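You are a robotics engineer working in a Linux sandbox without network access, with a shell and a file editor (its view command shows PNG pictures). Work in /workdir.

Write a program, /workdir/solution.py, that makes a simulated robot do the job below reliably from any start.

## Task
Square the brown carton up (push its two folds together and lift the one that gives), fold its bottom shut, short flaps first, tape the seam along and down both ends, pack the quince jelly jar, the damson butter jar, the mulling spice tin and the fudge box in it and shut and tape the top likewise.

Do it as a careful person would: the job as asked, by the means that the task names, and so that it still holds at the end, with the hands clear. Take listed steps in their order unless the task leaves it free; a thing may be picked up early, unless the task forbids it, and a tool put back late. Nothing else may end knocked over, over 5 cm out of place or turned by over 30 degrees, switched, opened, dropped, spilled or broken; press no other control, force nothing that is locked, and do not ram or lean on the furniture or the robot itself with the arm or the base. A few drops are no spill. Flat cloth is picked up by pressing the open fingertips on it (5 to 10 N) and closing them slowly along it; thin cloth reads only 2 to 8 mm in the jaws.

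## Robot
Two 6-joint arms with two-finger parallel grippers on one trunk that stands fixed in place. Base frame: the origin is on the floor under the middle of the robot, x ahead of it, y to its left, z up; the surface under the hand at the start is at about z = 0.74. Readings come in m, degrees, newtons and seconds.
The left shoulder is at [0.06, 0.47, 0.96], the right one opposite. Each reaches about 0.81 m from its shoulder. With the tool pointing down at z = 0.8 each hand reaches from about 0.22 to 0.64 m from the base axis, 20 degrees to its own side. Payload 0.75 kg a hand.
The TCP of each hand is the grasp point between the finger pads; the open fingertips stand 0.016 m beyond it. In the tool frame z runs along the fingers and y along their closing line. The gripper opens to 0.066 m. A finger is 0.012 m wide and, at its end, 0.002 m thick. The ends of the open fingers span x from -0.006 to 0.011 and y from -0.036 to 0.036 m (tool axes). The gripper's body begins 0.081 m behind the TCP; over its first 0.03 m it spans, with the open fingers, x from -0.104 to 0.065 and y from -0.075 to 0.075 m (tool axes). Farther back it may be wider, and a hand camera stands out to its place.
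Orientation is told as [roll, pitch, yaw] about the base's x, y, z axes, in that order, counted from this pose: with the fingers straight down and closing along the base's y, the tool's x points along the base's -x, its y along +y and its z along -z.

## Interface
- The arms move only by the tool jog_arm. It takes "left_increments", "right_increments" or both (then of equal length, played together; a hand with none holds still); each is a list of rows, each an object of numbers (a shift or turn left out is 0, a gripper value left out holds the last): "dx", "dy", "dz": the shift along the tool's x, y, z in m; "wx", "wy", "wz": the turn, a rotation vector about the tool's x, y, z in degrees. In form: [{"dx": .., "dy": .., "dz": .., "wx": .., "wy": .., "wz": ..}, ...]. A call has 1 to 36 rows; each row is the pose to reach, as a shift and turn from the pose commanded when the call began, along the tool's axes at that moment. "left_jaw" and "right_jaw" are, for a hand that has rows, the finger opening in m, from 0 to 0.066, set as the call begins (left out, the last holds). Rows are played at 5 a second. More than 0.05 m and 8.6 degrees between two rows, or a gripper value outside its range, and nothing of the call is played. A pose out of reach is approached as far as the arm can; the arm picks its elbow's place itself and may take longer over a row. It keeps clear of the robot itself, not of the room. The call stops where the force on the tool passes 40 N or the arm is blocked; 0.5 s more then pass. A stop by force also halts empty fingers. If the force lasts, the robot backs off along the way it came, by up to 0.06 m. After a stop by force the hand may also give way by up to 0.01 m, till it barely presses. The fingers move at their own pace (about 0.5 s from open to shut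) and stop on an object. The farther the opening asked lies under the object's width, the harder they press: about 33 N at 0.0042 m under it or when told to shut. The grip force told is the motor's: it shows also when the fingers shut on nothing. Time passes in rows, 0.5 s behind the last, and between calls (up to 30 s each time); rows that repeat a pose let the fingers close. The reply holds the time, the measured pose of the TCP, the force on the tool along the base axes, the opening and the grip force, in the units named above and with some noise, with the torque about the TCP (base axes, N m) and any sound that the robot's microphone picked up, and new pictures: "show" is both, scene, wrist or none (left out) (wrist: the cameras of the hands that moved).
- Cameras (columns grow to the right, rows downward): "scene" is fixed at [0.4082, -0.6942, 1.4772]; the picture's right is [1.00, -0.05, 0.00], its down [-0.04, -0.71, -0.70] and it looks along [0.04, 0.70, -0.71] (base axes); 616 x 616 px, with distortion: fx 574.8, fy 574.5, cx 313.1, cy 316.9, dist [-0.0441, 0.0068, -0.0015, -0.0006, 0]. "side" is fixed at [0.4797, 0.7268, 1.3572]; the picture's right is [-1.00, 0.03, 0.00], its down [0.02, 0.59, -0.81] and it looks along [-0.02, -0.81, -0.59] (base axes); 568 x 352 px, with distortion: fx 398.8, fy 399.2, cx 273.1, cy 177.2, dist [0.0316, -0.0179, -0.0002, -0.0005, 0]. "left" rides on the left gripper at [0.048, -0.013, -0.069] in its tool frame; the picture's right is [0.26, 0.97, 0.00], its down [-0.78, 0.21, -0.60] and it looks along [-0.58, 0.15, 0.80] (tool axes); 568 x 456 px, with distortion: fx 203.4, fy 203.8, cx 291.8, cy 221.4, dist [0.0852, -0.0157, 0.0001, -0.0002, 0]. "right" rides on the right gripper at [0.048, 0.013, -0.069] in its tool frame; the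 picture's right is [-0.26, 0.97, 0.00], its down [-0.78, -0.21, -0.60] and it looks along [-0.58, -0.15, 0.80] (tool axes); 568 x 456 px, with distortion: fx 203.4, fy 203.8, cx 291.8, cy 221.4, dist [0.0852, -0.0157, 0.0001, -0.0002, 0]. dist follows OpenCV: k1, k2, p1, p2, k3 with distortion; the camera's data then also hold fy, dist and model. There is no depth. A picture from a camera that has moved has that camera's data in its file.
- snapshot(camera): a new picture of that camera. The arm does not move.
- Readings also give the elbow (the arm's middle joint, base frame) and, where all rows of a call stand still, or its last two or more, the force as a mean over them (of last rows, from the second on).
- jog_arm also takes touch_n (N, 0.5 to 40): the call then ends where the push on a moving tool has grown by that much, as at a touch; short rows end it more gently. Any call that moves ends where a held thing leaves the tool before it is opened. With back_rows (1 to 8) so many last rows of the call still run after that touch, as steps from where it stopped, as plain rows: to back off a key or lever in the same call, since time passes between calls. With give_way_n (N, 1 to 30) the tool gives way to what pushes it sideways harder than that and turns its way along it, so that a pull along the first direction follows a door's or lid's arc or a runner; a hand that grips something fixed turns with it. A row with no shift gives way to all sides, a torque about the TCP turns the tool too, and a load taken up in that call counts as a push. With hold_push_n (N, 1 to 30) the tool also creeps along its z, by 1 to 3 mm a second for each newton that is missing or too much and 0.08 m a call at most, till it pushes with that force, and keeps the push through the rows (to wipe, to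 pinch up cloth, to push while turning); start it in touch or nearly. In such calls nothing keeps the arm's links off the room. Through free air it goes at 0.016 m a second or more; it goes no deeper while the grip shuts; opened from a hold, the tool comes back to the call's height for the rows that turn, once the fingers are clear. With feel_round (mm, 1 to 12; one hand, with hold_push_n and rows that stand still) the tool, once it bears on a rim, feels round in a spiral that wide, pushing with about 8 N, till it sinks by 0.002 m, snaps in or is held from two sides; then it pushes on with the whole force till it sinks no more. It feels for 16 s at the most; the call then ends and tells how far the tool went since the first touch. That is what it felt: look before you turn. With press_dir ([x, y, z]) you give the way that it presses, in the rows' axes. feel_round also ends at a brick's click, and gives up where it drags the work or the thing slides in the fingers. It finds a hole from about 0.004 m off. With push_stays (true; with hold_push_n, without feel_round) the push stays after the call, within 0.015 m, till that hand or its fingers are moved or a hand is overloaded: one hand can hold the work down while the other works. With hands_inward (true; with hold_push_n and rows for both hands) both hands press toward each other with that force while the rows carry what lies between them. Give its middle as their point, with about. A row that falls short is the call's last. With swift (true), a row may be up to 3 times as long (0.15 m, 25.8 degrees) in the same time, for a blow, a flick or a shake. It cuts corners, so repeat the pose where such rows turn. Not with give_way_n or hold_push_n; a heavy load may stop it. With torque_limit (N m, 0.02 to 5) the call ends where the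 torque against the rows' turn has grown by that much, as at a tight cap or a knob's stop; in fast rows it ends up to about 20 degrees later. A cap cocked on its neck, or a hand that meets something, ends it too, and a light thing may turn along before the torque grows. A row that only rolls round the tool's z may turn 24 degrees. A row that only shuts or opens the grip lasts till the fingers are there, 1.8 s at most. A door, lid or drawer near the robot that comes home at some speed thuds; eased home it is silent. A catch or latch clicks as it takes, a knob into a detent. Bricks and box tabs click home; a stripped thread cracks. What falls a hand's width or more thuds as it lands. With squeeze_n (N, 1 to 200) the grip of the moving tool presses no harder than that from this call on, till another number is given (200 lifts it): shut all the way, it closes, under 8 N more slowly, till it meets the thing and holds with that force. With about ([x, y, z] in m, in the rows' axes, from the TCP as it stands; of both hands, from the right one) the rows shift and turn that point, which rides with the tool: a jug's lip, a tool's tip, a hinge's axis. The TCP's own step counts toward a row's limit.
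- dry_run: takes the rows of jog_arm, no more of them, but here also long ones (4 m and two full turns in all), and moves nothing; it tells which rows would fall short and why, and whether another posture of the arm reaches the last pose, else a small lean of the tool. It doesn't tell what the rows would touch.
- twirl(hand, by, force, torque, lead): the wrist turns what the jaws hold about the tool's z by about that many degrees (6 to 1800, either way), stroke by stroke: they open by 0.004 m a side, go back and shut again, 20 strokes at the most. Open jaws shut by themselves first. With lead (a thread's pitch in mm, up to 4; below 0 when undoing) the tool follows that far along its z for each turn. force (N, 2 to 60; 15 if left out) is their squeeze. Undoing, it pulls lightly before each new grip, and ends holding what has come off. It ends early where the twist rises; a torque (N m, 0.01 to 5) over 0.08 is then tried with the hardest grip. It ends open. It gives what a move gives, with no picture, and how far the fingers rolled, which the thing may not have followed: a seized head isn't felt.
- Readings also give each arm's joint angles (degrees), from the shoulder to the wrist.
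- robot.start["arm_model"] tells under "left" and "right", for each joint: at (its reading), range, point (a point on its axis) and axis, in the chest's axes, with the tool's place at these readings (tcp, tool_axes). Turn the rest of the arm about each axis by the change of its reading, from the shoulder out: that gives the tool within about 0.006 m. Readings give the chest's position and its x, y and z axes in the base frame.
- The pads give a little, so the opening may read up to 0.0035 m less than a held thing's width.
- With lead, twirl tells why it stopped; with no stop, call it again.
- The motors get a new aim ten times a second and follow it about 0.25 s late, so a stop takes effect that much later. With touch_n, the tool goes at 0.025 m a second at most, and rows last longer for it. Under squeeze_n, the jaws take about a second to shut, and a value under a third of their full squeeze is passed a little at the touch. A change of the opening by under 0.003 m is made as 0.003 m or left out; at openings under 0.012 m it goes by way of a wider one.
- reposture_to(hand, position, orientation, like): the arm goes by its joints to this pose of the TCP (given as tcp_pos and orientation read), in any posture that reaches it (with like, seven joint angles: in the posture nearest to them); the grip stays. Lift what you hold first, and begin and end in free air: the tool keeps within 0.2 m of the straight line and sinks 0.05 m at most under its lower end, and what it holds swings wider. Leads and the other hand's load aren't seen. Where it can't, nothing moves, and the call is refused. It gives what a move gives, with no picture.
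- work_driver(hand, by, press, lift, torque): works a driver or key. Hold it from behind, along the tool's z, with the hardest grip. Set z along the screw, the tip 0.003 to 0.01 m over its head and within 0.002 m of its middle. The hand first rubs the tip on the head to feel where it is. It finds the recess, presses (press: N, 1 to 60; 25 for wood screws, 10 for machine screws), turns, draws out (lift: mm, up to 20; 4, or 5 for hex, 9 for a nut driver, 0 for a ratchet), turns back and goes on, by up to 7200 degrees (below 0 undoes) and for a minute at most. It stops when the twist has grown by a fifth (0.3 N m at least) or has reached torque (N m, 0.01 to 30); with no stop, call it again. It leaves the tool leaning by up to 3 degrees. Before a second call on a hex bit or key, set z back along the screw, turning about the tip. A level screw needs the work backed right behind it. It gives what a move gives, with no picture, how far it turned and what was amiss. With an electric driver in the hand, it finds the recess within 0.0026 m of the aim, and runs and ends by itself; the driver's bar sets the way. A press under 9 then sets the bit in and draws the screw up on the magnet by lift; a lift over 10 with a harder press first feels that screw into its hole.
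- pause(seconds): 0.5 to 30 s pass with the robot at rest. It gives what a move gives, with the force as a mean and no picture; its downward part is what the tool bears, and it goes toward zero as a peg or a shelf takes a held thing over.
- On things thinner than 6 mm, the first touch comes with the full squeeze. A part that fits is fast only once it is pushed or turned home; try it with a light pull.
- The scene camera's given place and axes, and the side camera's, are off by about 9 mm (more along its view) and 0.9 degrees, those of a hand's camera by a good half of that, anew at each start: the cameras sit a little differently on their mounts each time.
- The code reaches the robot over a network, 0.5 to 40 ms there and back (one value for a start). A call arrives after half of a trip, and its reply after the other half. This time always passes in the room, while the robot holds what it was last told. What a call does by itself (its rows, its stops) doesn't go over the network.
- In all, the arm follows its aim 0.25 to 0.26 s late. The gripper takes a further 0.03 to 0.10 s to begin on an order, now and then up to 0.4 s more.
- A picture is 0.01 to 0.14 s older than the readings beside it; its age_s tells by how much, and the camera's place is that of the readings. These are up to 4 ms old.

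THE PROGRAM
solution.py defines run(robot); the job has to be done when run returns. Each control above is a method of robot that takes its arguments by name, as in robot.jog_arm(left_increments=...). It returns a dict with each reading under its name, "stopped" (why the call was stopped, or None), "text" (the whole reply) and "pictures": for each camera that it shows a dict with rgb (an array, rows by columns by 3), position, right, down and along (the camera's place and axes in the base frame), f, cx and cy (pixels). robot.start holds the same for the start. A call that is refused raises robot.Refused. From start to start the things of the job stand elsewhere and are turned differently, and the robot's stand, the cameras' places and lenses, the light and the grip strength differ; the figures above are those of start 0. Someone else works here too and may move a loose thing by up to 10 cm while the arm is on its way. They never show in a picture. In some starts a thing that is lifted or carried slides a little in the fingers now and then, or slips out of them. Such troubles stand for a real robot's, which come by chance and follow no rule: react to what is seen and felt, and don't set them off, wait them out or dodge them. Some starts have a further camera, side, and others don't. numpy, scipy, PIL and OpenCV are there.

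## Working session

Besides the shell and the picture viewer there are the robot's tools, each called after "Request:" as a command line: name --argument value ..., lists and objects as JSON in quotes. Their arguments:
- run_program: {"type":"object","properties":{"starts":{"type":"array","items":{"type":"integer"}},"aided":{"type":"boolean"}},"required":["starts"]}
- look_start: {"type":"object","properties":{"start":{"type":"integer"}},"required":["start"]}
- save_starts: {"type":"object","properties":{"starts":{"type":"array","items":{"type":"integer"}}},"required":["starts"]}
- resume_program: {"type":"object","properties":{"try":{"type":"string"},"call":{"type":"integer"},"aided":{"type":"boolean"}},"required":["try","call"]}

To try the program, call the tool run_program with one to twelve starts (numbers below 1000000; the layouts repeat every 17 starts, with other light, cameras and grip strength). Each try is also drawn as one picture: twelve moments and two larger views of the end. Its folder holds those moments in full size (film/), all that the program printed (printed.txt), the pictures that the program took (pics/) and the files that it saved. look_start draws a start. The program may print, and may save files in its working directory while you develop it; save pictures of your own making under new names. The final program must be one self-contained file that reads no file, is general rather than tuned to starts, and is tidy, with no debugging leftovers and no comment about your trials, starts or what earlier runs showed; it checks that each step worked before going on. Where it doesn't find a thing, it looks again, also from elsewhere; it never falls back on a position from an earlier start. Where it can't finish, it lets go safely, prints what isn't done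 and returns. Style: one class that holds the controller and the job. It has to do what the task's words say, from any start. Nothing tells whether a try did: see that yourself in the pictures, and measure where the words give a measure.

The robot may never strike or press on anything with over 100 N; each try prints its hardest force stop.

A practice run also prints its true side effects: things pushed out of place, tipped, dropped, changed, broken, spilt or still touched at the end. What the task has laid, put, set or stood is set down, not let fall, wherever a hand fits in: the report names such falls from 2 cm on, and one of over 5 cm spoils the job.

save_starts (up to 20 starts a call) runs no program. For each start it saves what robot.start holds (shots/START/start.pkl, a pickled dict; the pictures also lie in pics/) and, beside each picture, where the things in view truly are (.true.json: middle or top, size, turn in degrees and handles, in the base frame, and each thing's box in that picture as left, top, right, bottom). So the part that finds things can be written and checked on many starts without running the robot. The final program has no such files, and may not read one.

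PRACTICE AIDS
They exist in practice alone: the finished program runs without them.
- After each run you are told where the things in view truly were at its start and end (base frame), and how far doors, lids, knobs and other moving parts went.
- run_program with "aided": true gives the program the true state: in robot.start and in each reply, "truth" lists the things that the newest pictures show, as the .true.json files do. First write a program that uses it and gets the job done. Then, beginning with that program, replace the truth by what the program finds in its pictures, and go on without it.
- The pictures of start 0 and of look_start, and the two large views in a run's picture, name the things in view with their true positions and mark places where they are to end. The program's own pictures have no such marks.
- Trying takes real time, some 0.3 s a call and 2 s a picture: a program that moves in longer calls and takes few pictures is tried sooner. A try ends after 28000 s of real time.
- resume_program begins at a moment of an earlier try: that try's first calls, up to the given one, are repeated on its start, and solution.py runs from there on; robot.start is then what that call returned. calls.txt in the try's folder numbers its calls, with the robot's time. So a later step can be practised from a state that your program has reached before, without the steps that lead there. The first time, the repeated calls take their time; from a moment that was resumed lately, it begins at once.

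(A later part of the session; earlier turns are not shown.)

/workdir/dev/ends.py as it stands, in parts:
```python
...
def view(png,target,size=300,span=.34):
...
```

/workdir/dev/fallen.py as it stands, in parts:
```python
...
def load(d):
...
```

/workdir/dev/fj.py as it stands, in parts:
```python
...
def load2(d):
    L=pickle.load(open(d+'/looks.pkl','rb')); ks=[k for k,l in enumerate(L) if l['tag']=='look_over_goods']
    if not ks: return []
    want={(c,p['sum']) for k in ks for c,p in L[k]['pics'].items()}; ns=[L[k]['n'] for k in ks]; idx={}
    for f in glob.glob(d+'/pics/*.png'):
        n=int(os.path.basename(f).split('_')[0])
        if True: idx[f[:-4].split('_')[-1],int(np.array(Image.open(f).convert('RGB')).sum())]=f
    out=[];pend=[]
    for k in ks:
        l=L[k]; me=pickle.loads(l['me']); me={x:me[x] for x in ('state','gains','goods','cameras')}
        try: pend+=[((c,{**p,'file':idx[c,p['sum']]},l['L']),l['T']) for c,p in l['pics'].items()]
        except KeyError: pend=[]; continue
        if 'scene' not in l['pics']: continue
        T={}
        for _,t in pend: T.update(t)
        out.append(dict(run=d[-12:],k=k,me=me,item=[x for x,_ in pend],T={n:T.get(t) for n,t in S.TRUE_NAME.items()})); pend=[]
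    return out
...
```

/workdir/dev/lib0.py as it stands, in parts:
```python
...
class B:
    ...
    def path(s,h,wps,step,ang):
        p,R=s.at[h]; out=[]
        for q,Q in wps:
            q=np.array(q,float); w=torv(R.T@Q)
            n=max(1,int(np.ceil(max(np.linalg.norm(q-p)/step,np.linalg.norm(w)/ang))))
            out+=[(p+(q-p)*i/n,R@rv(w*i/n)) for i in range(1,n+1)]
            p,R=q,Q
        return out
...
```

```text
truly, at the start (base frame, m): brown carton middle [0.47, -0.14, 0.742], turned -90.0 degrees; quince jelly jar middle [0.616, 0.315, 0.784], turned -86.0 degrees; brown carton inside top [0.425, -0.14, 0.818], turned -90.0 degrees; damson butter jar middle [0.614, 0.225, 0.784], turned -86.0 degrees; mulling spice tin middle [0.516, 0.318, 0.773], turned -100.0 degrees; fudge box middle [0.514, 0.228, 0.766], turned -89.0 degrees; brown carton left bottom flap middle [0.385, -0.105, 0.748], turned to 0.0 degrees (shut 90.0, open 0.0); brown carton front bottom flap middle [0.381, -0.14, 0.742], turned to 0.0 degrees (shut 90.0, open 0.0); brown carton left wall middle [0.47, -0.105, 0.748], turned to 2.0 degrees (shut 90.0, open 0.0); brown carton back bottom flap middle [0.381, -0.29, 0.751], turned to 0.0 degrees (shut 90.0, open 0.0); brown carton right bottom flap middle [0.385, -0.325, 0.744], turned to -0.0 degrees (shut 90.0, open 0.0); brown carton back wall middle [0.47, -0.29, 0.751], turned to 178.0 degrees (shut 90.0, open 0.0); preserves board middle [0.565, 0.272, 0.744], turned -92.0 degrees; brown carton left top flap middle [0.555, -0.105, 0.748], turned to 0.0 degrees (shut 90.0, open 0.0); brown carton front top flap middle [0.559, -0.14, 0.742], turned to 0.0 degrees (shut 90.0, open 0.0); brown carton right wall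 middle [0.47, -0.325, 0.744], turned to 2.0 degrees (shut 90.0, open 0.0)
truly, at the end (base frame, m): brown carton middle [0.353, -0.19, 0.792], turned 147.0 degrees; brown carton left top flap middle [0.456, -0.165, 0.839], turned to 90.0 degrees (shut 90.0, open 0.0); brown carton right top flap middle [0.333, -0.085, 0.839], turned to 90.0 degrees (shut 90.0, open 0.0); brown carton left wall middle [0.488, -0.186, 0.792], turned to 89.8 degrees (shut 90.0, open 0.0); brown carton front top flap middle [0.374, -0.158, 0.843], turned to 90.3 degrees (shut 90.0, open 0.0); brown carton right wall middle [0.301, -0.064, 0.792], turned to 89.8 degrees (shut 90.0, open 0.0); brown carton back top flap middle [0.415, -0.093, 0.843], turned to 90.3 degrees (shut 90.0, open 0.0); brown carton back wall middle [0.436, -0.061, 0.792], turned to 90.2 degrees (shut 90.0, open 0.0); red tape gun middle [0.562, -0.566, 0.769], turned -2.0 degrees; preserves board middle [0.565, 0.272, 0.744], turned -92.0 degrees
truly, parts that move: brown carton left bottom flap turns from 90 (shut) to 0 (open) degrees: 0 at the start, 0 to 105 on the way, 89.7 at the end; brown carton front bottom flap turns from 90 (shut) to 0 (open) degrees: 0 at the start, -5.3 to 90.3 on the way, 89.9 at the end; brown carton left wall turns from 90 (shut) to 0 (open) degrees: 2 at the start, 2 to 135 on the way, 89.8 at the end; brown carton back bottom flap turns from 90 (shut) to 0 (open) degrees: 0 at the start, -0.5 to 90.3 on the way, 90 at the end; brown carton right bottom flap turns from 90 (shut) to 0 (open) degrees: -0 at the start, -0 to 107.1 on the way, 89.7 at the end; brown carton back wall turns from 90 (shut) to 0 (open) degrees: 178 at the start, 45 to 178 on the way, 90.2 at the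 end; brown carton left top flap turns from 90 (shut) to 0 (open) degrees: 0 at the start, -1.7 to 103.1 on the way, 90 at the end; brown carton front top flap turns from 90 (shut) to 0 (open) degrees: 0 at the start, -111.5 to 90.3 on the way, 90.3 at the end
Trying again, as the spice tin is not in the jaws
Trying again, as the damson jar slipped out of the fingers
The carton is packed, shut and taped.

start 528: the program ran to its end; ended at 616 s after 520 calls; force stops 0; side effects: none; picture: runs/092_start528/film.png
truly, at the start (base frame, m): brown carton middle [0.42, -0.14, 0.742], turned -90.0 degrees; quince jelly jar middle [0.458, 0.311, 0.784], turned -83.0 degrees; brown carton inside top [0.375, -0.14, 0.818], turned -90.0 degrees; damson butter jar middle [0.459, 0.221, 0.784], turned -83.0 degrees; mulling spice tin middle [0.358, 0.31, 0.773], turned -97.0 degrees; fudge box middle [0.359, 0.22, 0.766], turned -86.0 degrees; brown carton left bottom flap middle [0.335, -0.105, 0.748], turned to 0.0 degrees (shut 90.0, open 0.0); brown carton left wall middle [0.42, -0.105, 0.748], turned to 2.0 degrees (shut 90.0, open 0.0); brown carton front bottom flap middle [0.331, -0.14, 0.742], turned to 0.0 degrees (shut 90.0, open 0.0); brown carton left top flap middle [0.505, -0.105, 0.748], turned to 0.0 degrees (shut 90.0, open 0.0); brown carton front top flap middle [0.509, -0.14, 0.742], turned to 0.0 degrees (shut 90.0, open 0.0); brown carton back bottom flap middle [0.331, -0.29, 0.751], turned to 0.0 degrees (shut 90.0, open 0.0); preserves board middle [0.409, 0.265, 0.744], turned -89.0 degrees; brown carton back wall middle [0.42, -0.29, 0.751], turned to 178.0 degrees (shut 90.0, open 0.0); brown carton right bottom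 flap middle [0.335, -0.325, 0.744], turned to -0.0 degrees (shut 90.0, open 0.0); brown carton right wall middle [0.42, -0.325, 0.744], turned to 2.0 degrees (shut 90.0, open 0.0)
truly, at the end (base frame, m): brown carton middle [0.346, -0.218, 0.792], turned 148.0 degrees; brown carton left top flap middle [0.449, -0.192, 0.839], turned to 90.0 degrees (shut 90.0, open 0.0); brown carton right top flap middle [0.325, -0.113, 0.839], turned to 90.0 degrees (shut 90.0, open 0.0); red tape gun middle [0.483, -0.576, 0.769], turned 22.0 degrees; brown carton right wall middle [0.292, -0.093, 0.792], turned to 89.4 degrees (shut 90.0, open 0.0); brown carton left wall middle [0.481, -0.212, 0.792], turned to 89.4 degrees (shut 90.0, open 0.0); brown carton back top flap middle [0.407, -0.119, 0.843], turned to 90.3 degrees (shut 90.0, open 0.0); brown carton front top flap middle [0.367, -0.186, 0.843], turned to 89.4 degrees (shut 90.0, open 0.0); brown carton back wall middle [0.427, -0.087, 0.792], turned to 90.6 degrees (shut 90.0, open 0.0); preserves board middle [0.409, 0.265, 0.744], turned -90.0 degrees; carton leaflet middle [0.757, -0.254, 0.873], turned -90.0 degrees
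truly, parts that move: brown carton left bottom flap turns from 90 (shut) to 0 (open) degrees: 0 at the start, 0 to 102.9 on the way, 89.7 at the end; brown carton left wall turns from 90 (shut) to 0 (open) degrees: 2 at the start, 2 to 135 on the way, 89.4 at the end; brown carton front bottom flap turns from 90 (shut) to 0 (open) degrees: 0 at the start, -5.1 to 90.3 on the way, 90 at the end; brown carton left top flap turns from 90 (shut) to 0 (open) degrees: 0 at the start, -2.5 to 102.4 on the way, 90 at the end; brown carton front top flap turns from 90 (shut) to 0 (open) degrees: 0 at the start, -113.6 to 90.3 on the way, 89.4 at the end; brown carton back bottom flap turns from 90 (shut) to 0 (open) degrees: 0 at the start, -1.5 to 90.3 on the way, 90 at the end; brown carton back wall turns from 90 (shut) to 0 (open) degrees: 178 at the start, 45 to 178 on the way, 90.6 at the end; brown carton right bottom flap turns from 90 (shut) to 0 (open) degrees: -0 at the start, -0 to 109.5 on the way, 89.7 at the end
The carton is packed, shut and taped.

start 529: the program ran to its end; ended at 652 s after 543 calls; force stops 0; side effects: none; picture: runs/092_start529/film.png
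truly, at the start (base frame, m): brown carton middle [0.47, -0.19, 0.742], turned -90.0 degrees; quince jelly jar middle [0.487, 0.152, 0.784], turned 154.0 degrees; brown carton inside top [0.425, -0.19, 0.818], turned -90.0 degrees; damson butter jar middle [0.41, 0.199, 0.784], turned 154.0 degrees; mulling spice tin middle [0.54, 0.237, 0.773], turned 140.0 degrees; fudge box middle [0.463, 0.284, 0.766], turned 151.0 degrees; preserves board middle [0.475, 0.218, 0.744], turned 148.0 degrees; brown carton left bottom flap middle [0.385, -0.155, 0.748], turned to 0.0 degrees (shut 90.0, open 0.0); brown carton front bottom flap middle [0.381, -0.19, 0.742], turned to 0.0 degrees (shut 90.0, open 0.0); brown carton left wall middle [0.47, -0.155, 0.748], turned to 2.0 degrees (shut 90.0, open 0.0); brown carton back bottom flap middle [0.381, -0.34, 0.751], turned to 0.0 degrees (shut 90.0, open 0.0); brown carton right bottom flap middle [0.385, -0.375, 0.744], turned to -0.0 degrees (shut 90.0, open 0.0); brown carton back wall middle [0.47, -0.34, 0.751], turned to 178.0 degrees (shut 90.0, open 0.0); brown carton left top flap middle [0.555, -0.155, 0.748], turned to 0.0 degrees (shut 90.0, open 0.0); brown carton front top flap middle [0.559, -0.19, 0.742], turned to 0.0 degrees (shut 90.0, open 0.0); brown carton right wall middle [0.47, -0.375, 0.744], turned to 2.0 degrees (shut 90.0, open 0.0)
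truly, at the end (base frame, m): brown carton middle [0.353, -0.184, 0.792], turned 147.0 degrees; brown carton left top flap middle [0.454, -0.159, 0.839], turned to 90.0 degrees (shut 90.0, open 0.0); brown carton right top flap middle [0.332, -0.077, 0.839], turned to 90.0 degrees (shut 90.0, open 0.0); brown carton right wall middle [0.299, -0.057, 0.792], turned to 88.2 degrees (shut 90.0, open 0.0); brown carton left wall middle [0.487, -0.179, 0.792], turned to 88.2 degrees (shut 90.0, open 0.0); brown carton front top flap middle [0.374, -0.152, 0.843], turned to 90.3 degrees (shut 90.0, open 0.0); brown carton back top flap middle [0.412, -0.085, 0.843], turned to 90.3 degrees (shut 90.0, open 0.0); preserves board middle [0.475, 0.218, 0.744], turned 148.0 degrees; brown carton back wall middle [0.433, -0.053, 0.792], turned to 91.8 degrees (shut 90.0, open 0.0); red tape gun middle [0.54, -0.609, 0.769], turned -9.0 degrees; carton leaflet middle [0.793, -0.142, 0.873], turned -73.0 degrees
truly, parts that move: brown carton left bottom flap turns from 90 (shut) to 0 (open) degrees: 0 at the start, 0 to 105 on the way, 89.7 at the end; brown carton front bottom flap turns from 90 (shut) to 0 (open) degrees: 0 at the start, -5.7 to 90.3 on the way, 89.9 at the end; brown carton left wall turns from 90 (shut) to 0 (open) degrees: 2 at the start, 2 to 135 on the way, 88.2 at the end; brown carton back bottom flap turns from 90 (shut) to 0 (open) degrees: 0 at the start, -1.5 to 90.3 on the way, 90 at the end; brown carton right bottom flap turns from 90 (shut) to 0 (open) degrees: -0 at the start, -0 to 107.1 on the way, 89.7 at the end; brown carton back wall turns from 90 (shut) to 0 (open) degrees: 178 at the start, 45 to 178 on the way, 91.8 at the end; brown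 carton left top flap turns from 90 (shut) to 0 (open) degrees: 0 at the start, -1.2 to 100.9 on the way, 90 at the end; brown carton front top flap turns from 90 (shut) to 0 (open) degrees: 0 at the start, -110.6 to 90.3 on the way, 90.3 at the end
The carton is packed, shut and taped.

start 530: the program ran to its end; ended at 649 s after 551 calls; force stops 0; side effects: none; picture: runs/092_start530/film.png
truly, at the start (base frame, m): brown carton middle [0.37, -0.19, 0.742], turned -90.0 degrees; quince jelly jar middle [0.373, 0.185, 0.784], turned 82.0 degrees; brown carton inside top [0.325, -0.19, 0.818], turned -90.0 degrees; damson butter jar middle [0.395, 0.272, 0.784], turned 82.0 degrees; mulling spice tin middle [0.47, 0.161, 0.773], turned 68.0 degrees; fudge box middle [0.492, 0.248, 0.766], turned 79.0 degrees; brown carton left wall middle [0.37, -0.155, 0.748], turned to 2.0 degrees (shut 90.0, open 0.0); brown carton left bottom flap middle [0.285, -0.155, 0.748], turned to 0.0 degrees (shut 90.0, open 0.0); brown carton front bottom flap middle [0.281, -0.19, 0.742], turned to 0.0 degrees (shut 90.0, open 0.0); brown carton left top flap middle [0.455, -0.155, 0.748], turned to 0.0 degrees (shut 90.0, open 0.0); brown carton front top flap middle [0.459, -0.19, 0.742], turned to 0.0 degrees (shut 90.0, open 0.0); preserves board middle [0.432, 0.217, 0.744], turned 76.0 degrees; brown carton back wall middle [0.37, -0.34, 0.751], turned to 178.0 degrees (shut 90.0, open 0.0); brown carton back bottom flap middle [0.281, -0.34, 0.751], turned to 0.0 degrees (shut 90.0, open 0.0); brown carton back top flap middle [0.459, -0.34, 0.751], turned to 0.0 degrees (shut 90.0, open 0.0); brown carton right wall middle [0.37, -0.375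, 0.744], turned to 2.0 degrees (shut 90.0, open 0.0)
truly, at the end (base frame, m): brown carton middle [0.352, -0.216, 0.792], turned 147.0 degrees; brown carton left top flap middle [0.455, -0.192, 0.839], turned to 90.0 degrees (shut 90.0, open 0.0); brown carton right top flap middle [0.332, -0.11, 0.839], turned to 90.0 degrees (shut 90.0, open 0.0); brown carton left wall middle [0.487, -0.213, 0.792], turned to 89.1 degrees (shut 90.0, open 0.0); brown carton right wall middle [0.3, -0.09, 0.792], turned to 89.1 degrees (shut 90.0, open 0.0); preserves board middle [0.432, 0.217, 0.744], turned 76.0 degrees; brown carton front top flap middle [0.373, -0.184, 0.843], turned to 90.2 degrees (shut 90.0, open 0.0); brown carton back top flap middle [0.414, -0.118, 0.843], turned to 90.3 degrees (shut 90.0, open 0.0); brown carton back wall middle [0.435, -0.087, 0.792], turned to 90.9 degrees (shut 90.0, open 0.0); red tape gun middle [0.445, -0.637, 0.769], turned -6.0 degrees; brown carton back bottom flap middle [0.414, -0.118, 0.742], turned to 90.0 degrees (shut 90.0, open 0.0); carton leaflet middle [0.688, -0.175, 0.873], turned -90.0 degrees
truly, parts that move: brown carton left wall turns from 90 (shut) to 0 (open) degrees: 2 at the start, 2 to 135 on the way, 89.1 at the end; brown carton left bottom flap turns from 90 (shut) to 0 (open) degrees: 0 at the start, 0 to 104.5 on the way, 89.7 at the end; brown carton front bottom flap turns from 90 (shut) to 0 (open) degrees: 0 at the start, -5.3 to 90.3 on the way, 90 at the end; brown carton left top flap turns from 90 (shut) to 0 (open) degrees: 0 at the start, -2.3 to 104.3 on the way, 90 at the end; brown carton front top flap turns from 90 (shut) to 0 (open) degrees: 0 at the start, -109.7 to 90.3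 on the way, 90.2 at the end; brown carton back wall turns from 90 (shut) to 0 (open) degrees: 178 at the start, 45 to 178 on the way, 90.9 at the end; brown carton back bottom flap turns from 90 (shut) to 0 (open) degrees: 0 at the start, -0.4 to 90.3 on the way, 90 at the end; brown carton back top flap turns from 90 (shut) to 0 (open) degrees: 0 at the start, -104.5 to 90.3 on the way, 90.3 at the end
The carton is packed, shut and taped.

start 531: the program ran to its end; ended at 603 s after 513 calls; force stops 0; side effects: none; picture: runs/092_start531/film.png
truly, at the start (base frame, m): brown carton middle [0.37, -0.04, 0.742], turned -90.0 degrees; quince jelly jar middle [0.446, 0.358, 0.784], turned -79.0 degrees; brown carton inside top [0.325, -0.04, 0.818], turned -90.0 degrees; damson butter jar middle [0.453, 0.268, 0.784], turned -79.0 degrees; mulling spice tin middle [0.347, 0.35, 0.773], turned -93.0 degrees; fudge box middle [0.354, 0.26, 0.766], turned -82.0 degrees; brown carton left bottom flap middle [0.285, -0.005, 0.748], turned to 0.0 degrees (shut 90.0, open 0.0); brown carton front bottom flap middle [0.281, -0.04, 0.742], turned to 0.0 degrees (shut 90.0, open 0.0); brown carton left wall middle [0.37, -0.005, 0.748], turned to 2.0 degrees (shut 90.0, open 0.0); brown carton left top flap middle [0.455, -0.005, 0.748], turned to 0.0 degrees (shut 90.0, open 0.0); brown carton back bottom flap middle [0.281, -0.19, 0.751], turned to 0.0 degrees (shut 90.0, open 0.0); brown carton front top flap middle [0.459, -0.04, 0.742], turned to 0.0 degrees (shut 90.0, open 0.0); brown carton back wall middle [0.37, -0.19, 0.751], turned to 178.0 degrees (shut 90.0, open 0.0); preserves board middle [0.4, 0.309, 0.744], turned -85.0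 degrees; brown carton back top flap middle [0.459, -0.19, 0.751], turned to 0.0 degrees (shut 90.0, open 0.0); carton leaflet middle [0.696, -0.008, 0.873], turned -107.0 degrees
truly, at the end (base frame, m): brown carton middle [0.345, -0.217, 0.792], turned 145.0 degrees; red tape gun middle [0.439, -0.457, 0.769], turned 17.0 degrees; brown carton right top flap middle [0.327, -0.11, 0.839], turned to 90.0 degrees (shut 90.0, open 0.0); brown carton left top flap middle [0.447, -0.195, 0.839], turned to 90.0 degrees (shut 90.0, open 0.0); brown carton right wall middle [0.296, -0.089, 0.792], turned to 88.7 degrees (shut 90.0, open 0.0); brown carton left wall middle [0.479, -0.217, 0.792], turned to 88.7 degrees (shut 90.0, open 0.0); brown carton back top flap middle [0.408, -0.12, 0.843], turned to 90.3 degrees (shut 90.0, open 0.0); brown carton front top flap middle [0.367, -0.185, 0.843], turned to 89.9 degrees (shut 90.0, open 0.0); brown carton back wall middle [0.43, -0.089, 0.792], turned to 91.3 degrees (shut 90.0, open 0.0); preserves board middle [0.4, 0.309, 0.744], turned -85.0 degrees; carton leaflet middle [0.696, -0.008, 0.873], turned -107.0 degrees
truly, parts that move: brown carton left bottom flap turns from 90 (shut) to 0 (open) degrees: 0 at the start, 0 to 104.1 on the way, 89.7 at the end; brown carton front bottom flap turns from 90 (shut) to 0 (open) degrees: 0 at the start, -5.7 to 90.3 on the way, 90 at the end; brown carton left wall turns from 90 (shut) to 0 (open) degrees: 2 at the start, 2 to 135 on the way, 88.7 at the end; brown carton left top flap turns from 90 (shut) to 0 (open) degrees: 0 at the start, -2.1 to 103.5 on the way, 90 at the end; brown carton back bottom flap turns from 90 (shut) to 0 (open) degrees: 0 at the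 start, -1.5 to 90.3 on the way, 90 at the end; brown carton front top flap turns from 90 (shut) to 0 (open) degrees: 0 at the start, -111.8 to 90.3 on the way, 89.9 at the end; brown carton back wall turns from 90 (shut) to 0 (open) degrees: 178 at the start, 45 to 178 on the way, 91.3 at the end; brown carton back top flap turns from 90 (shut) to 0 (open) degrees: 0 at the start, -107.4 to 90.3 on the way, 90.3 at the end
The carton is packed, shut and taped.

start 532: the program ran to its end; ended at 614 s after 521 calls; force stops 0; side effects: none; picture: runs/092_start532/film.png
truly, at the start (base frame, m): brown carton middle [0.42, -0.14, 0.742], turned -90.0 degrees; quince jelly jar middle [0.538, 0.287, 0.784], turned -96.0 degrees; brown carton inside top [0.375, -0.14, 0.818], turned -90.0 degrees; damson butter jar middle [0.519, 0.199, 0.784], turned -96.0 degrees; mulling spice tin middle [0.44, 0.308, 0.773], turned -110.0 degrees; fudge box middle [0.422, 0.22, 0.766], turned -99.0 degrees; brown carton left bottom flap middle [0.335, -0.105, 0.748], turned to 0.0 degrees (shut 90.0, open 0.0); brown carton front bottom flap middle [0.331, -0.14, 0.742], turned to 0.0 degrees (shut 90.0, open 0.0); brown carton left wall middle [0.42, -0.105, 0.748], turned to 2.0 degrees (shut 90.0, open 0.0); brown carton back bottom flap middle [0.331, -0.29, 0.751], turned to 0.0 degrees (shut 90.0, open 0.0); brown carton back wall middle [0.42, -0.29, 0.751], turned to 178.0 degrees (shut 90.0, open 0.0); brown carton left top flap middle [0.505, -0.105, 0.748], turned to 0.0 degrees (shut 90.0, open 0.0); brown carton front top flap middle [0.509, -0.14, 0.742], turned to 0.0 degrees (shut 90.0, open 0.0); brown carton back top flap middle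 [0.509, -0.29, 0.751], turned to 0.0 degrees (shut 90.0, open 0.0); preserves board middle [0.48, 0.254, 0.744], turned -102.0 degrees
truly, at the end (base frame, m): brown carton middle [0.339, -0.217, 0.792], turned 147.0 degrees; red tape gun middle [0.455, -0.51, 0.769], turned 3.0 degrees; brown carton left top flap middle [0.443, -0.193, 0.839], turned to 90.0 degrees (shut 90.0, open 0.0); brown carton right top flap middle [0.319, -0.114, 0.839], turned to 90.0 degrees (shut 90.0, open 0.0); brown carton left wall middle [0.475, -0.214, 0.792], turned to 90.5 degrees (shut 90.0, open 0.0); brown carton right wall middle [0.287, -0.093, 0.792], turned to 90.5 degrees (shut 90.0, open 0.0); brown carton back top flap middle [0.402, -0.121, 0.843], turned to 90.3 degrees (shut 90.0, open 0.0); brown carton front top flap middle [0.359, -0.185, 0.843], turned to 90.2 degrees (shut 90.0, open 0.0); brown carton back wall middle [0.423, -0.089, 0.792], turned to 89.5 degrees (shut 90.0, open 0.0); preserves board middle [0.48, 0.254, 0.744], turned -102.0 degrees; brown carton back bottom flap middle [0.402, -0.121, 0.742], turned to 90.0 degrees (shut 90.0, open 0.0); carton leaflet middle [0.747, -0.111, 0.873], turned -108.0 degrees
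truly, parts that move: brown carton left bottom flap turns from 90 (shut) to 0 (open) degrees: 0 at the start, 0 to 106.7 on the way, 89.7 at the end; brown carton front bottom flap turns from 90 (shut) to 0 (open) degrees: 0 at the start, -6.2 to 90.3 on the way, 90 at the end; brown carton left wall turns from 90 (shut) to 0 (open) degrees: 2 at the start, 2 to 135 on the way, 90.5 at the end; brown carton back bottom flap turns from 90 (shut) to 0 (open) degrees: 0 at the start, -1.6 to 90.3 on the way, 90 at the end; brown carton back wall turns from 90 (shut) to 0 (open) degrees: 178 at the start, 45 to 178 on the way, 89.5 at the end; brown carton left top flap turns from 90 (shut) to 0 (open) degrees: 0 at the start, -2.4 to 102.1 on the way, 90 at the end; brown carton front top flap turns from 90 (shut) to 0 (open) degrees: 0 at the start, -111.9 to 90.3 on the way, 90.2 at the end; brown carton back top flap turns from 90 (shut) to 0 (open) degrees: 0 at the start, -108.7 to 90.3 on the way, 90.3 at the end
The carton is packed, shut and taped.

start 533: the program ran to its end; ended at 584 s after 525 calls; force stops 0; side effects: none; picture: runs/092_start533/film.png
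truly, at the start (base frame, m): brown carton middle [0.37, -0.14, 0.742], turned -90.0 degrees; quince jelly jar middle [0.354, 0.187, 0.784], turned -173.0 degrees; brown carton inside top [0.325, -0.14, 0.818], turned -90.0 degrees; damson butter jar middle [0.264, 0.185, 0.784], turned -173.0 degrees; mulling spice tin middle [0.352, 0.287, 0.773], turned 173.0 degrees; fudge box middle [0.262, 0.285, 0.766], turned -176.0 degrees; brown carton left wall middle [0.37, -0.105, 0.748], turned to 2.0 degrees (shut 90.0, open 0.0); brown carton left bottom flap middle [0.285, -0.105, 0.748], turned to 0.0 degrees (shut 90.0, open 0.0); brown carton front bottom flap middle [0.281, -0.14, 0.742], turned to 0.0 degrees (shut 90.0, open 0.0); brown carton left top flap middle [0.455, -0.105, 0.748], turned to 0.0 degrees (shut 90.0, open 0.0); brown carton front top flap middle [0.459, -0.14, 0.742], turned to 0.0 degrees (shut 90.0, open 0.0); preserves board middle [0.308, 0.236, 0.744], turned -179.0 degrees; brown carton back wall middle [0.37, -0.29, 0.751], turned to 178.0 degrees (shut 90.0, open 0.0); brown carton back bottom flap middle [0.281, -0.29, 0.751], turned to 0.0 degrees (shut 90.0, open 0.0); brown carton back top flap middle [0.459, -0.29, 0.751], turned to 0.0 degrees (shut 90.0, open 0.0); brown carton right wall middle [0.37, -0.325, 0.744], turned to 2.0 degrees (shut 90.0, open 0.0)
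truly, at the end (base frame, m): brown carton middle [0.346, -0.218, 0.792], turned 148.0 degrees; brown carton right top flap middle [0.323, -0.112, 0.839], turned to 90.0 degrees (shut 90.0, open 0.0); red tape gun middle [0.475, -0.558, 0.769], turned -23.0 degrees; brown carton left top flap middle [0.447, -0.191, 0.839], turned to 90.0 degrees (shut 90.0, open 0.0); preserves board middle [0.308, 0.236, 0.744], turned -179.0 degrees; brown carton right wall middle [0.29, -0.092, 0.792], turned to 88.3 degrees (shut 90.0, open 0.0); brown carton left wall middle [0.48, -0.21, 0.792], turned to 88.3 degrees (shut 90.0, open 0.0); brown carton back top flap middle [0.404, -0.117, 0.843], turned to 90.3 degrees (shut 90.0, open 0.0); brown carton front top flap middle [0.366, -0.185, 0.843], turned to 90.0 degrees (shut 90.0, open 0.0); brown carton back wall middle [0.424, -0.085, 0.792], turned to 91.7 degrees (shut 90.0, open 0.0); brown carton front bottom flap middle [0.366, -0.185, 0.742], turned to 90.0 degrees (shut 90.0, open 0.0); carton leaflet middle [0.7, -0.109, 0.873], turned -77.0 degrees
truly, parts that move: brown carton left wall turns from 90 (shut) to 0 (open) degrees: 2 at the start, 2 to 135 on the way, 88.3 at the end; brown carton left bottom flap turns from 90 (shut) to 0 (open) degrees: 0 at the start, 0 to 105.1 on the way, 89.7 at the end; brown carton front bottom flap turns from 90 (shut) to 0 (open) degrees: 0 at the start, -4.9 to 90.3 on the way, 90 at the end; brown carton left top flap turns from 90 (shut) to 0 (open) degrees: 0 at the start, -1.5 to 101.7 on the way, 90 at the end; brown carton front top flap turns from 90 (shut) to 0 (open) degrees: 0 at the start, -114.4 to 90.3 on the way, 90 at the end; brown carton back wall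 turns from 90 (shut) to 0 (open) degrees: 178 at the start, 45 to 178 on the way, 91.7 at the end; brown carton back bottom flap turns from 90 (shut) to 0 (open) degrees: 0 at the start, -2 to 90.3 on the way, 90 at the end; brown carton back top flap turns from 90 (shut) to 0 (open) degrees: 0 at the start, -108.5 to 90.3 on the way, 90.3 at the end
The carton is packed, shut and taped.

start 534: the program ran to its end; ended at 575 s after 511 calls; force stops 0; side effects: none; picture: runs/092_start534/film.png
truly, at the start (base frame, m): brown carton middle [0.47, -0.09, 0.742], turned -90.0 degrees; quince jelly jar middle [0.573, 0.348, 0.784], turned -101.0 degrees; brown carton inside top [0.425, -0.09, 0.818], turned -90.0 degrees; damson butter jar middle [0.547, 0.262, 0.784], turned -101.0 degrees; mulling spice tin middle [0.477, 0.377, 0.773], turned -115.0 degrees; fudge box middle [0.452, 0.29, 0.766], turned -104.0 degrees; brown carton left bottom flap middle [0.385, -0.055, 0.748], turned to 0.0 degrees (shut 90.0, open 0.0); brown carton front bottom flap middle [0.381, -0.09, 0.742], turned to 0.0 degrees (shut 90.0, open 0.0); brown carton left wall middle [0.47, -0.055, 0.748], turned to 2.0 degrees (shut 90.0, open 0.0); brown carton back bottom flap middle [0.381, -0.24, 0.751], turned to 0.0 degrees (shut 90.0, open 0.0); brown carton back wall middle [0.47, -0.24, 0.751], turned to 178.0 degrees (shut 90.0, open 0.0); brown carton right bottom flap middle [0.385, -0.275, 0.744], turned to -0.0 degrees (shut 90.0, open 0.0); brown carton left top flap middle [0.555, -0.055, 0.748], turned to 0.0 degrees (shut 90.0, open 0.0); brown carton front top flap middle [0.559, -0.09, 0.742], turned to 0.0 degrees (shut 90.0, open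 0.0); brown carton right wall middle [0.47, -0.275, 0.744], turned to 2.0 degrees (shut 90.0, open 0.0); brown carton back top flap middle [0.559, -0.24, 0.751], turned to 0.0 degrees (shut 90.0, open 0.0)
truly, at the end (base frame, m): brown carton middle [0.357, -0.186, 0.793], turned 147.0 degrees; red tape gun middle [0.508, -0.44, 0.769], turned -11.0 degrees; brown carton right top flap middle [0.336, -0.079, 0.839], turned to 90.0 degrees (shut 90.0, open 0.0); brown carton left top flap middle [0.458, -0.161, 0.839], turned to 90.0 degrees (shut 90.0, open 0.0); brown carton right wall middle [0.303, -0.059, 0.793], turned to 88.1 degrees (shut 90.0, open 0.0); brown carton left wall middle [0.491, -0.181, 0.793], turned to 88.1 degrees (shut 90.0, open 0.0); brown carton back top flap middle [0.416, -0.086, 0.843], turned to 90.3 degrees (shut 90.0, open 0.0); brown carton front top flap middle [0.378, -0.154, 0.843], turned to 90.3 degrees (shut 90.0, open 0.0); brown carton back wall middle [0.437, -0.054, 0.792], turned to 91.9 degrees (shut 90.0, open 0.0); brown carton front bottom flap middle [0.378, -0.154, 0.742], turned to 89.8 degrees (shut 90.0, open 0.0); preserves board middle [0.512, 0.319, 0.744], turned -107.0 degrees
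truly, parts that move: brown carton left bottom flap turns from 90 (shut) to 0 (open) degrees: 0 at the start, 0 to 105 on the way, 89.7 at the end; brown carton front bottom flap turns from 90 (shut) to 0 (open) degrees: 0 at the start, -5.4 to 90.3 on the way, 89.8 at the end; brown carton left wall turns from 90 (shut) to 0 (open) degrees: 2 at the start, 2 to 135 on the way, 88.1 at the end; brown carton back bottom flap turns from 90 (shut) to 0 (open) degrees: 0 at the start, -0.6 to 90.3 on the way, 90 at the end; brown carton back wall turns from 90 (shut) to 0 (open) degrees: 178 at the start, 45 to 178 on the way, 91.9 at the end; brown carton right bottom flap turns from 90 (shut) to 0 (open) degrees: -0 at the start, -0 to 108.2 on the way, 89.7 at the end; brown carton left top flap turns from 90 (shut) to 0 (open) degrees: 0 at the start, -1.7 to 101.7 on the way, 90 at the end; brown carton front top flap turns from 90 (shut) to 0 (open) degrees: 0 at the start, -114.1 to 90.3 on the way, 90.3 at the end
The carton is packed, shut and taped.

start 535: the program ran to its end; ended at 657 s after 545 calls; force stops 0; side effects: none; picture: runs/092_start535/film.png
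truly, at the start (base frame, m): brown carton middle [0.42, -0.14, 0.742], turned -90.0 degrees; quince jelly jar middle [0.514, 0.244, 0.784], turned -85.0 degrees; brown carton inside top [0.375, -0.14, 0.818], turned -90.0 degrees; damson butter jar middle [0.512, 0.154, 0.784], turned -85.0 degrees; mulling spice tin middle [0.414, 0.245, 0.773], turned -99.0 degrees; fudge box middle [0.412, 0.155, 0.766], turned -88.0 degrees; brown carton front bottom flap middle [0.331, -0.14, 0.742], turned to 0.0 degrees (shut 90.0, open 0.0); brown carton left bottom flap middle [0.335, -0.105, 0.748], turned to 0.0 degrees (shut 90.0, open 0.0); brown carton left wall middle [0.42, -0.105, 0.748], turned to 2.0 degrees (shut 90.0, open 0.0); brown carton back wall middle [0.42, -0.29, 0.751], turned to 178.0 degrees (shut 90.0, open 0.0); brown carton back bottom flap middle [0.331, -0.29, 0.751], turned to 0.0 degrees (shut 90.0, open 0.0); brown carton left top flap middle [0.505, -0.105, 0.748], turned to 0.0 degrees (shut 90.0, open 0.0); brown carton front top flap middle [0.509, -0.14, 0.742], turned to 0.0 degrees (shut 90.0, open 0.0); brown carton right bottom flap middle [0.335, -0.325, 0.744], turned to -0.0 degrees (shut 90.0, open 0.0); brown carton right wall middle [0.42, -0.325, 0.744], turned to 2.0 degrees (shut 90.0, open 0.0); brown carton back top flap middle [0.509, -0.29, 0.751], turned to 0.0 degrees (shut 90.0, open 0.0)
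truly, at the end (base frame, m): brown carton middle [0.343, -0.212, 0.792], turned 147.0 degrees; brown carton right top flap middle [0.323, -0.108, 0.839], turned to 90.0 degrees (shut 90.0, open 0.0); brown carton left top flap middle [0.447, -0.187, 0.839], turned to 90.0 degrees (shut 90.0, open 0.0); brown carton right wall middle [0.291, -0.087, 0.792], turned to 90.3 degrees (shut 90.0, open 0.0); brown carton left wall middle [0.479, -0.208, 0.792], turned to 90.3 degrees (shut 90.0, open 0.0); red tape gun middle [0.514, -0.581, 0.769], turned -7.0 degrees; brown carton back top flap middle [0.406, -0.115, 0.843], turned to 90.3 degrees (shut 90.0, open 0.0); brown carton front top flap middle [0.363, -0.18, 0.843], turned to 90.0 degrees (shut 90.0, open 0.0); preserves board middle [0.463, 0.2, 0.744], turned -91.0 degrees; brown carton back wall middle [0.427, -0.083, 0.792], turned to 89.7 degrees (shut 90.0, open 0.0); carton leaflet middle [0.764, -0.188, 0.873], turned -90.0 degrees
truly, parts that move: brown carton front bottom flap turns from 90 (shut) to 0 (open) degrees: 0 at the start, -5.5 to 90.3 on the way, 89.8 at the end; brown carton left bottom flap turns from 90 (shut) to 0 (open) degrees: 0 at the start, 0 to 105 on the way, 89.7 at the end; brown carton left wall turns from 90 (shut) to 0 (open) degrees: 2 at the start, 2 to 135 on the way, 90.3 at the end; brown carton back wall turns from 90 (shut) to 0 (open) degrees: 178 at the start, 45 to 178 on the way, 89.7 at the end; brown carton back bottom flap turns from 90 (shut) to 0 (open) degrees: 0 at the start, -1.5 to 90.3 on the way, 90 at the end; brown carton left top flap turns from 90 (shut) to 0 (open) degrees: 0 at the start, -2.1 to 101.5 on the way, 90 at the end; brown carton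 front top flap turns from 90 (shut) to 0 (open) degrees: 0 at the start, -113.6 to 90.3 on the way, 90 at the end; brown carton right bottom flap turns from 90 (shut) to 0 (open) degrees: -0 at the start, -0 to 108.9 on the way, 89.7 at the end
The carton is packed, shut and taped.
```

```bash
cd /workdir/dev; cat ends.py | cut -c1-220; python3 ends.py "092_start52[4-9]" near,top; cp /tmp/m.png /tmp/m1.png; python3 ends.py "092_start53[0-5]" near,top; cp /tmp/m.png /tmp/m2.png
```

```text
"ends.py runs which: views of the carton's ends from a final run's own pictures (virtual pinhole aimed at the carton)"
import sys,glob,json,re,numpy as np,cv2
from PIL import Image
def view(png,target,size=300,span=.34):
    c=json.load(open(png[:-4]+'.json')); im=np.array(Image.open(png).convert('RGB'))
    p=np.array(c['position']); R=np.array([c['right'],c['down'],c['along']])
    d=target-p; dist=np.linalg.norm(d); z=d/dist; x=np.cross(z,[0,0,1]); x/=np.linalg.norm(x); y=np.cross(z,x)
    u,v=np.meshgrid(np.linspace(-.5,.5,size)*span,np.linspace(-.4,.4,int(size*.8))*span)
    pts=(d+u[...,None]*x+v[...,None]*y)@R.T
    K=np.array([[c['f'],0,c['cx']],[0,c['fy'],c['cy']],[0,0,1]])
    px=cv2.projectPoints(pts.reshape(-1,3),np.zeros(3),np.zeros(3),K,np.array(c['dist'],float))[0].reshape(*u.shape,2).astype(np.float32)
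    px[pts[...,2]<0.02]=-9
    o=cv2.remap(im,px[...,0],px[...,1],cv2.INTER_CUBIC); return np.uint8(255*(o/255.)**.6)
tiles=[]
for d in sorted(sum([glob.glob('/workdir/runs/'+p) for p in sys.argv[1].split(',')],[])):
    pics={n:sorted(glob.glob(f'{d}/pics/*_{n}.png')) for n in ('left','right','scene','side')}
    pos=lambda f:np.array(json.load(open(f[:-4]+'.json'))['position'])
    for w in sys.argv[2].split(','):
        T=np.array([.39,-.145,.79])
        if w=='near': f=pics['left'][-1]
        elif w=='far': f=pics['right'][-2]
        elif w=='scene': f=pics['scene'][-1]
        elif w=='top': f=pics['right'][-1]
        o=view(f,T); cv2.putText(o,f"{d[-3:]} {w} {f.split('/')[-1][:-4]}",(3,14),0,.45,(0,0,255),1); tiles.append(o)
n=min(4,len(tiles))
while len(tiles)%n: tiles.append(np.zeros_like(tiles[0]))
Image.fromarray(np.vstack([np.hstack(tiles[i:i+n]) for i in range(0,len(tiles),n)])).save('/tmp/m.png')
```

View /tmp/m1.png

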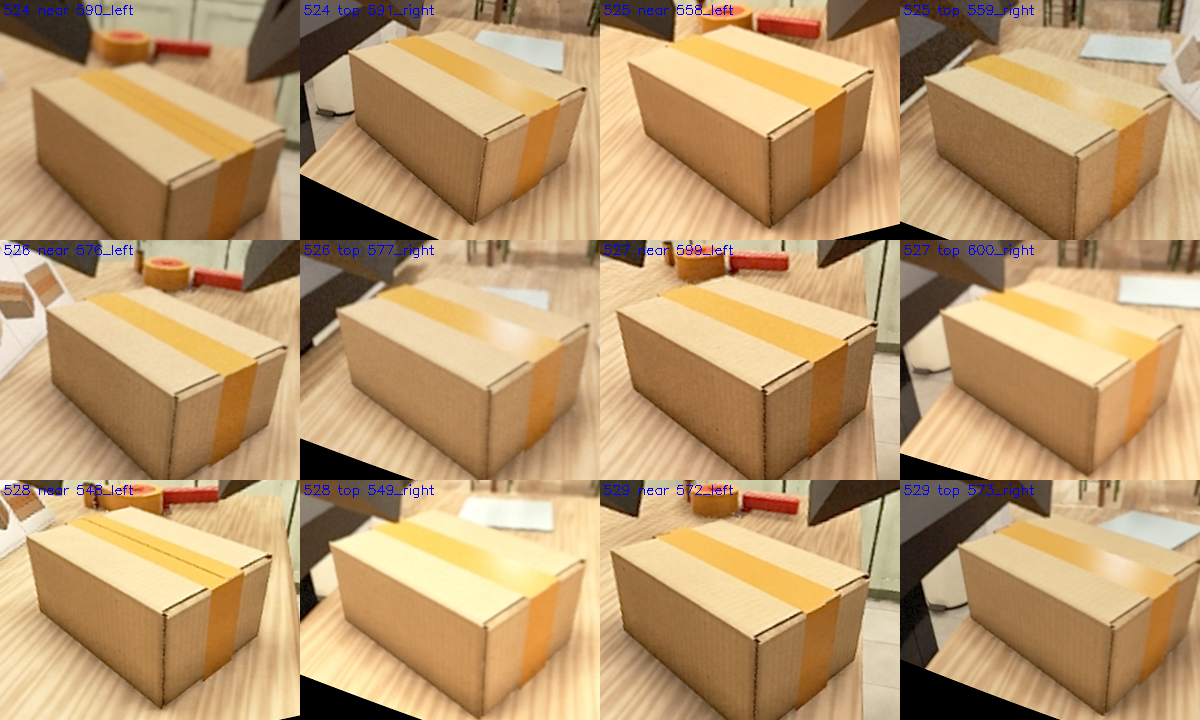

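View /tmp/m2.png

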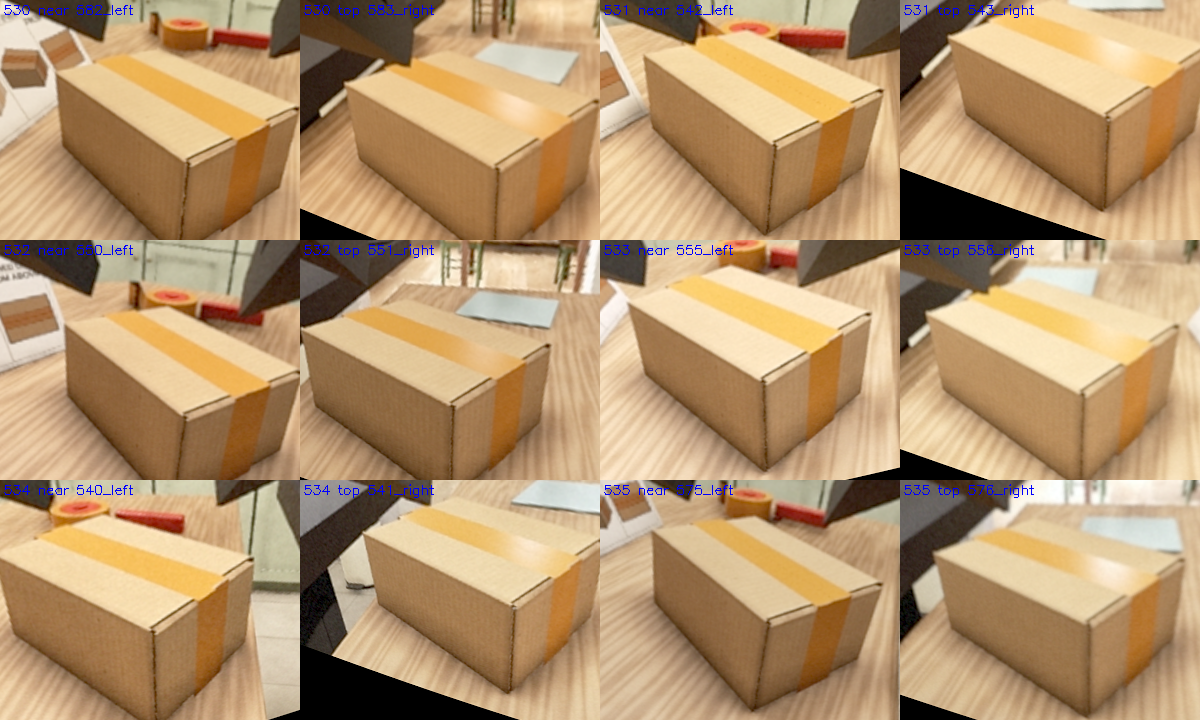

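```bash
cd /workdir/runs/092_start527; sed -n '1,3p;330,345p' calls.txt | cut -c1-170; ls pics | sed -n '1,6p'; ls pics | wc -l; ls pics/*_left.png | wc -l; python3 -c "
import json;print(json.load(open(sorted(__import__('glob').glob('pics/*_left.json'))[20])))"
```

```text
1 2.7 s jog_arm
2 3.4 s reposture_to
3 4.2 s reposture_to
330 386.4 s jog_arm
331 387.1 s jog_arm
332 387.9 s jog_arm
333 388.6 s jog_arm
334 390.3 s jog_arm
335 392.4 s jog_arm
336 395.8 s jog_arm
337 395.8 s snapshot
338 395.8 s snapshot
339 395.9 s snapshot
340 395.9 s snapshot
341 399.6 s jog_arm
342 401.0 s jog_arm
343 402.7 s jog_arm
344 405.1 s jog_arm
345 405.1 s snapshot
000_left.json
000_left.png
000_right.json
000_right.png
000_scene.json
000_scene.png
494
72
{'position': [0.4616, 0.0189, 1.0557], 'right': [-0.9736, 0.1163, 0.1964], 'down': [0.0877, 0.985, -0.1481], 'along': [-0.2107, -0.127, -0.9693], 'f': 203.4, 'cx': 291.8, 'cy': 221.4, 'fy': 203.8, 'dist': [0.0852, -0.0157, 0.0001, -0.0002, 0], 'model': 'radial', 'age_s': 0.051}
```

```bash
cd /workdir/dev; cat > inside.py <<'E'
"inside.py runs: the left camera's last look into the open carton"
import sys,glob,json,os,numpy as np,cv2
from PIL import Image
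src=open('/workdir/dev/ends.py').read(); exec(src[:src.index('tiles=[]')])
tiles=[]
for d in sorted(sum([glob.glob('/workdir/runs/'+p) for p in sys.argv[1].split(',')],[])):
    have={os.path.basename(f)[:-4] for f in glob.glob(d+'/pics/*.png')}; pick=None
    for f in sorted(glob.glob(f'{d}/pics/*_left.png')):
        n=int(os.path.basename(f)[:3]); c=json.load(open(f[:-4]+'.json'))
        if f'{n+1:03}_right' not in have and f'{n+1:03}_scene' not in have and c['position'][1]<.06: pick=f,c
    if not pick: continue
    f,c=pick; p=np.array(c['position']); o=view(f,np.array([p[0]-.035,p[1]-.02,.79]),300,.3)
    cv2.putText(o,f"{d[-3:]} {os.path.basename(f)[:-4]}",(3,14),0,.45,(255,0,0),1); tiles.append(np.uint8(255*(o/255.)**1.3))
while len(tiles)%4: tiles.append(np.zeros_like(tiles[0]))
Image.fromarray(np.vstack([np.hstack(tiles[i:i+4]) for i in range(0,len(tiles),4)])).save('/tmp/m.png')
E
python3 inside.py "092_*"
```

```text
(no output)
```

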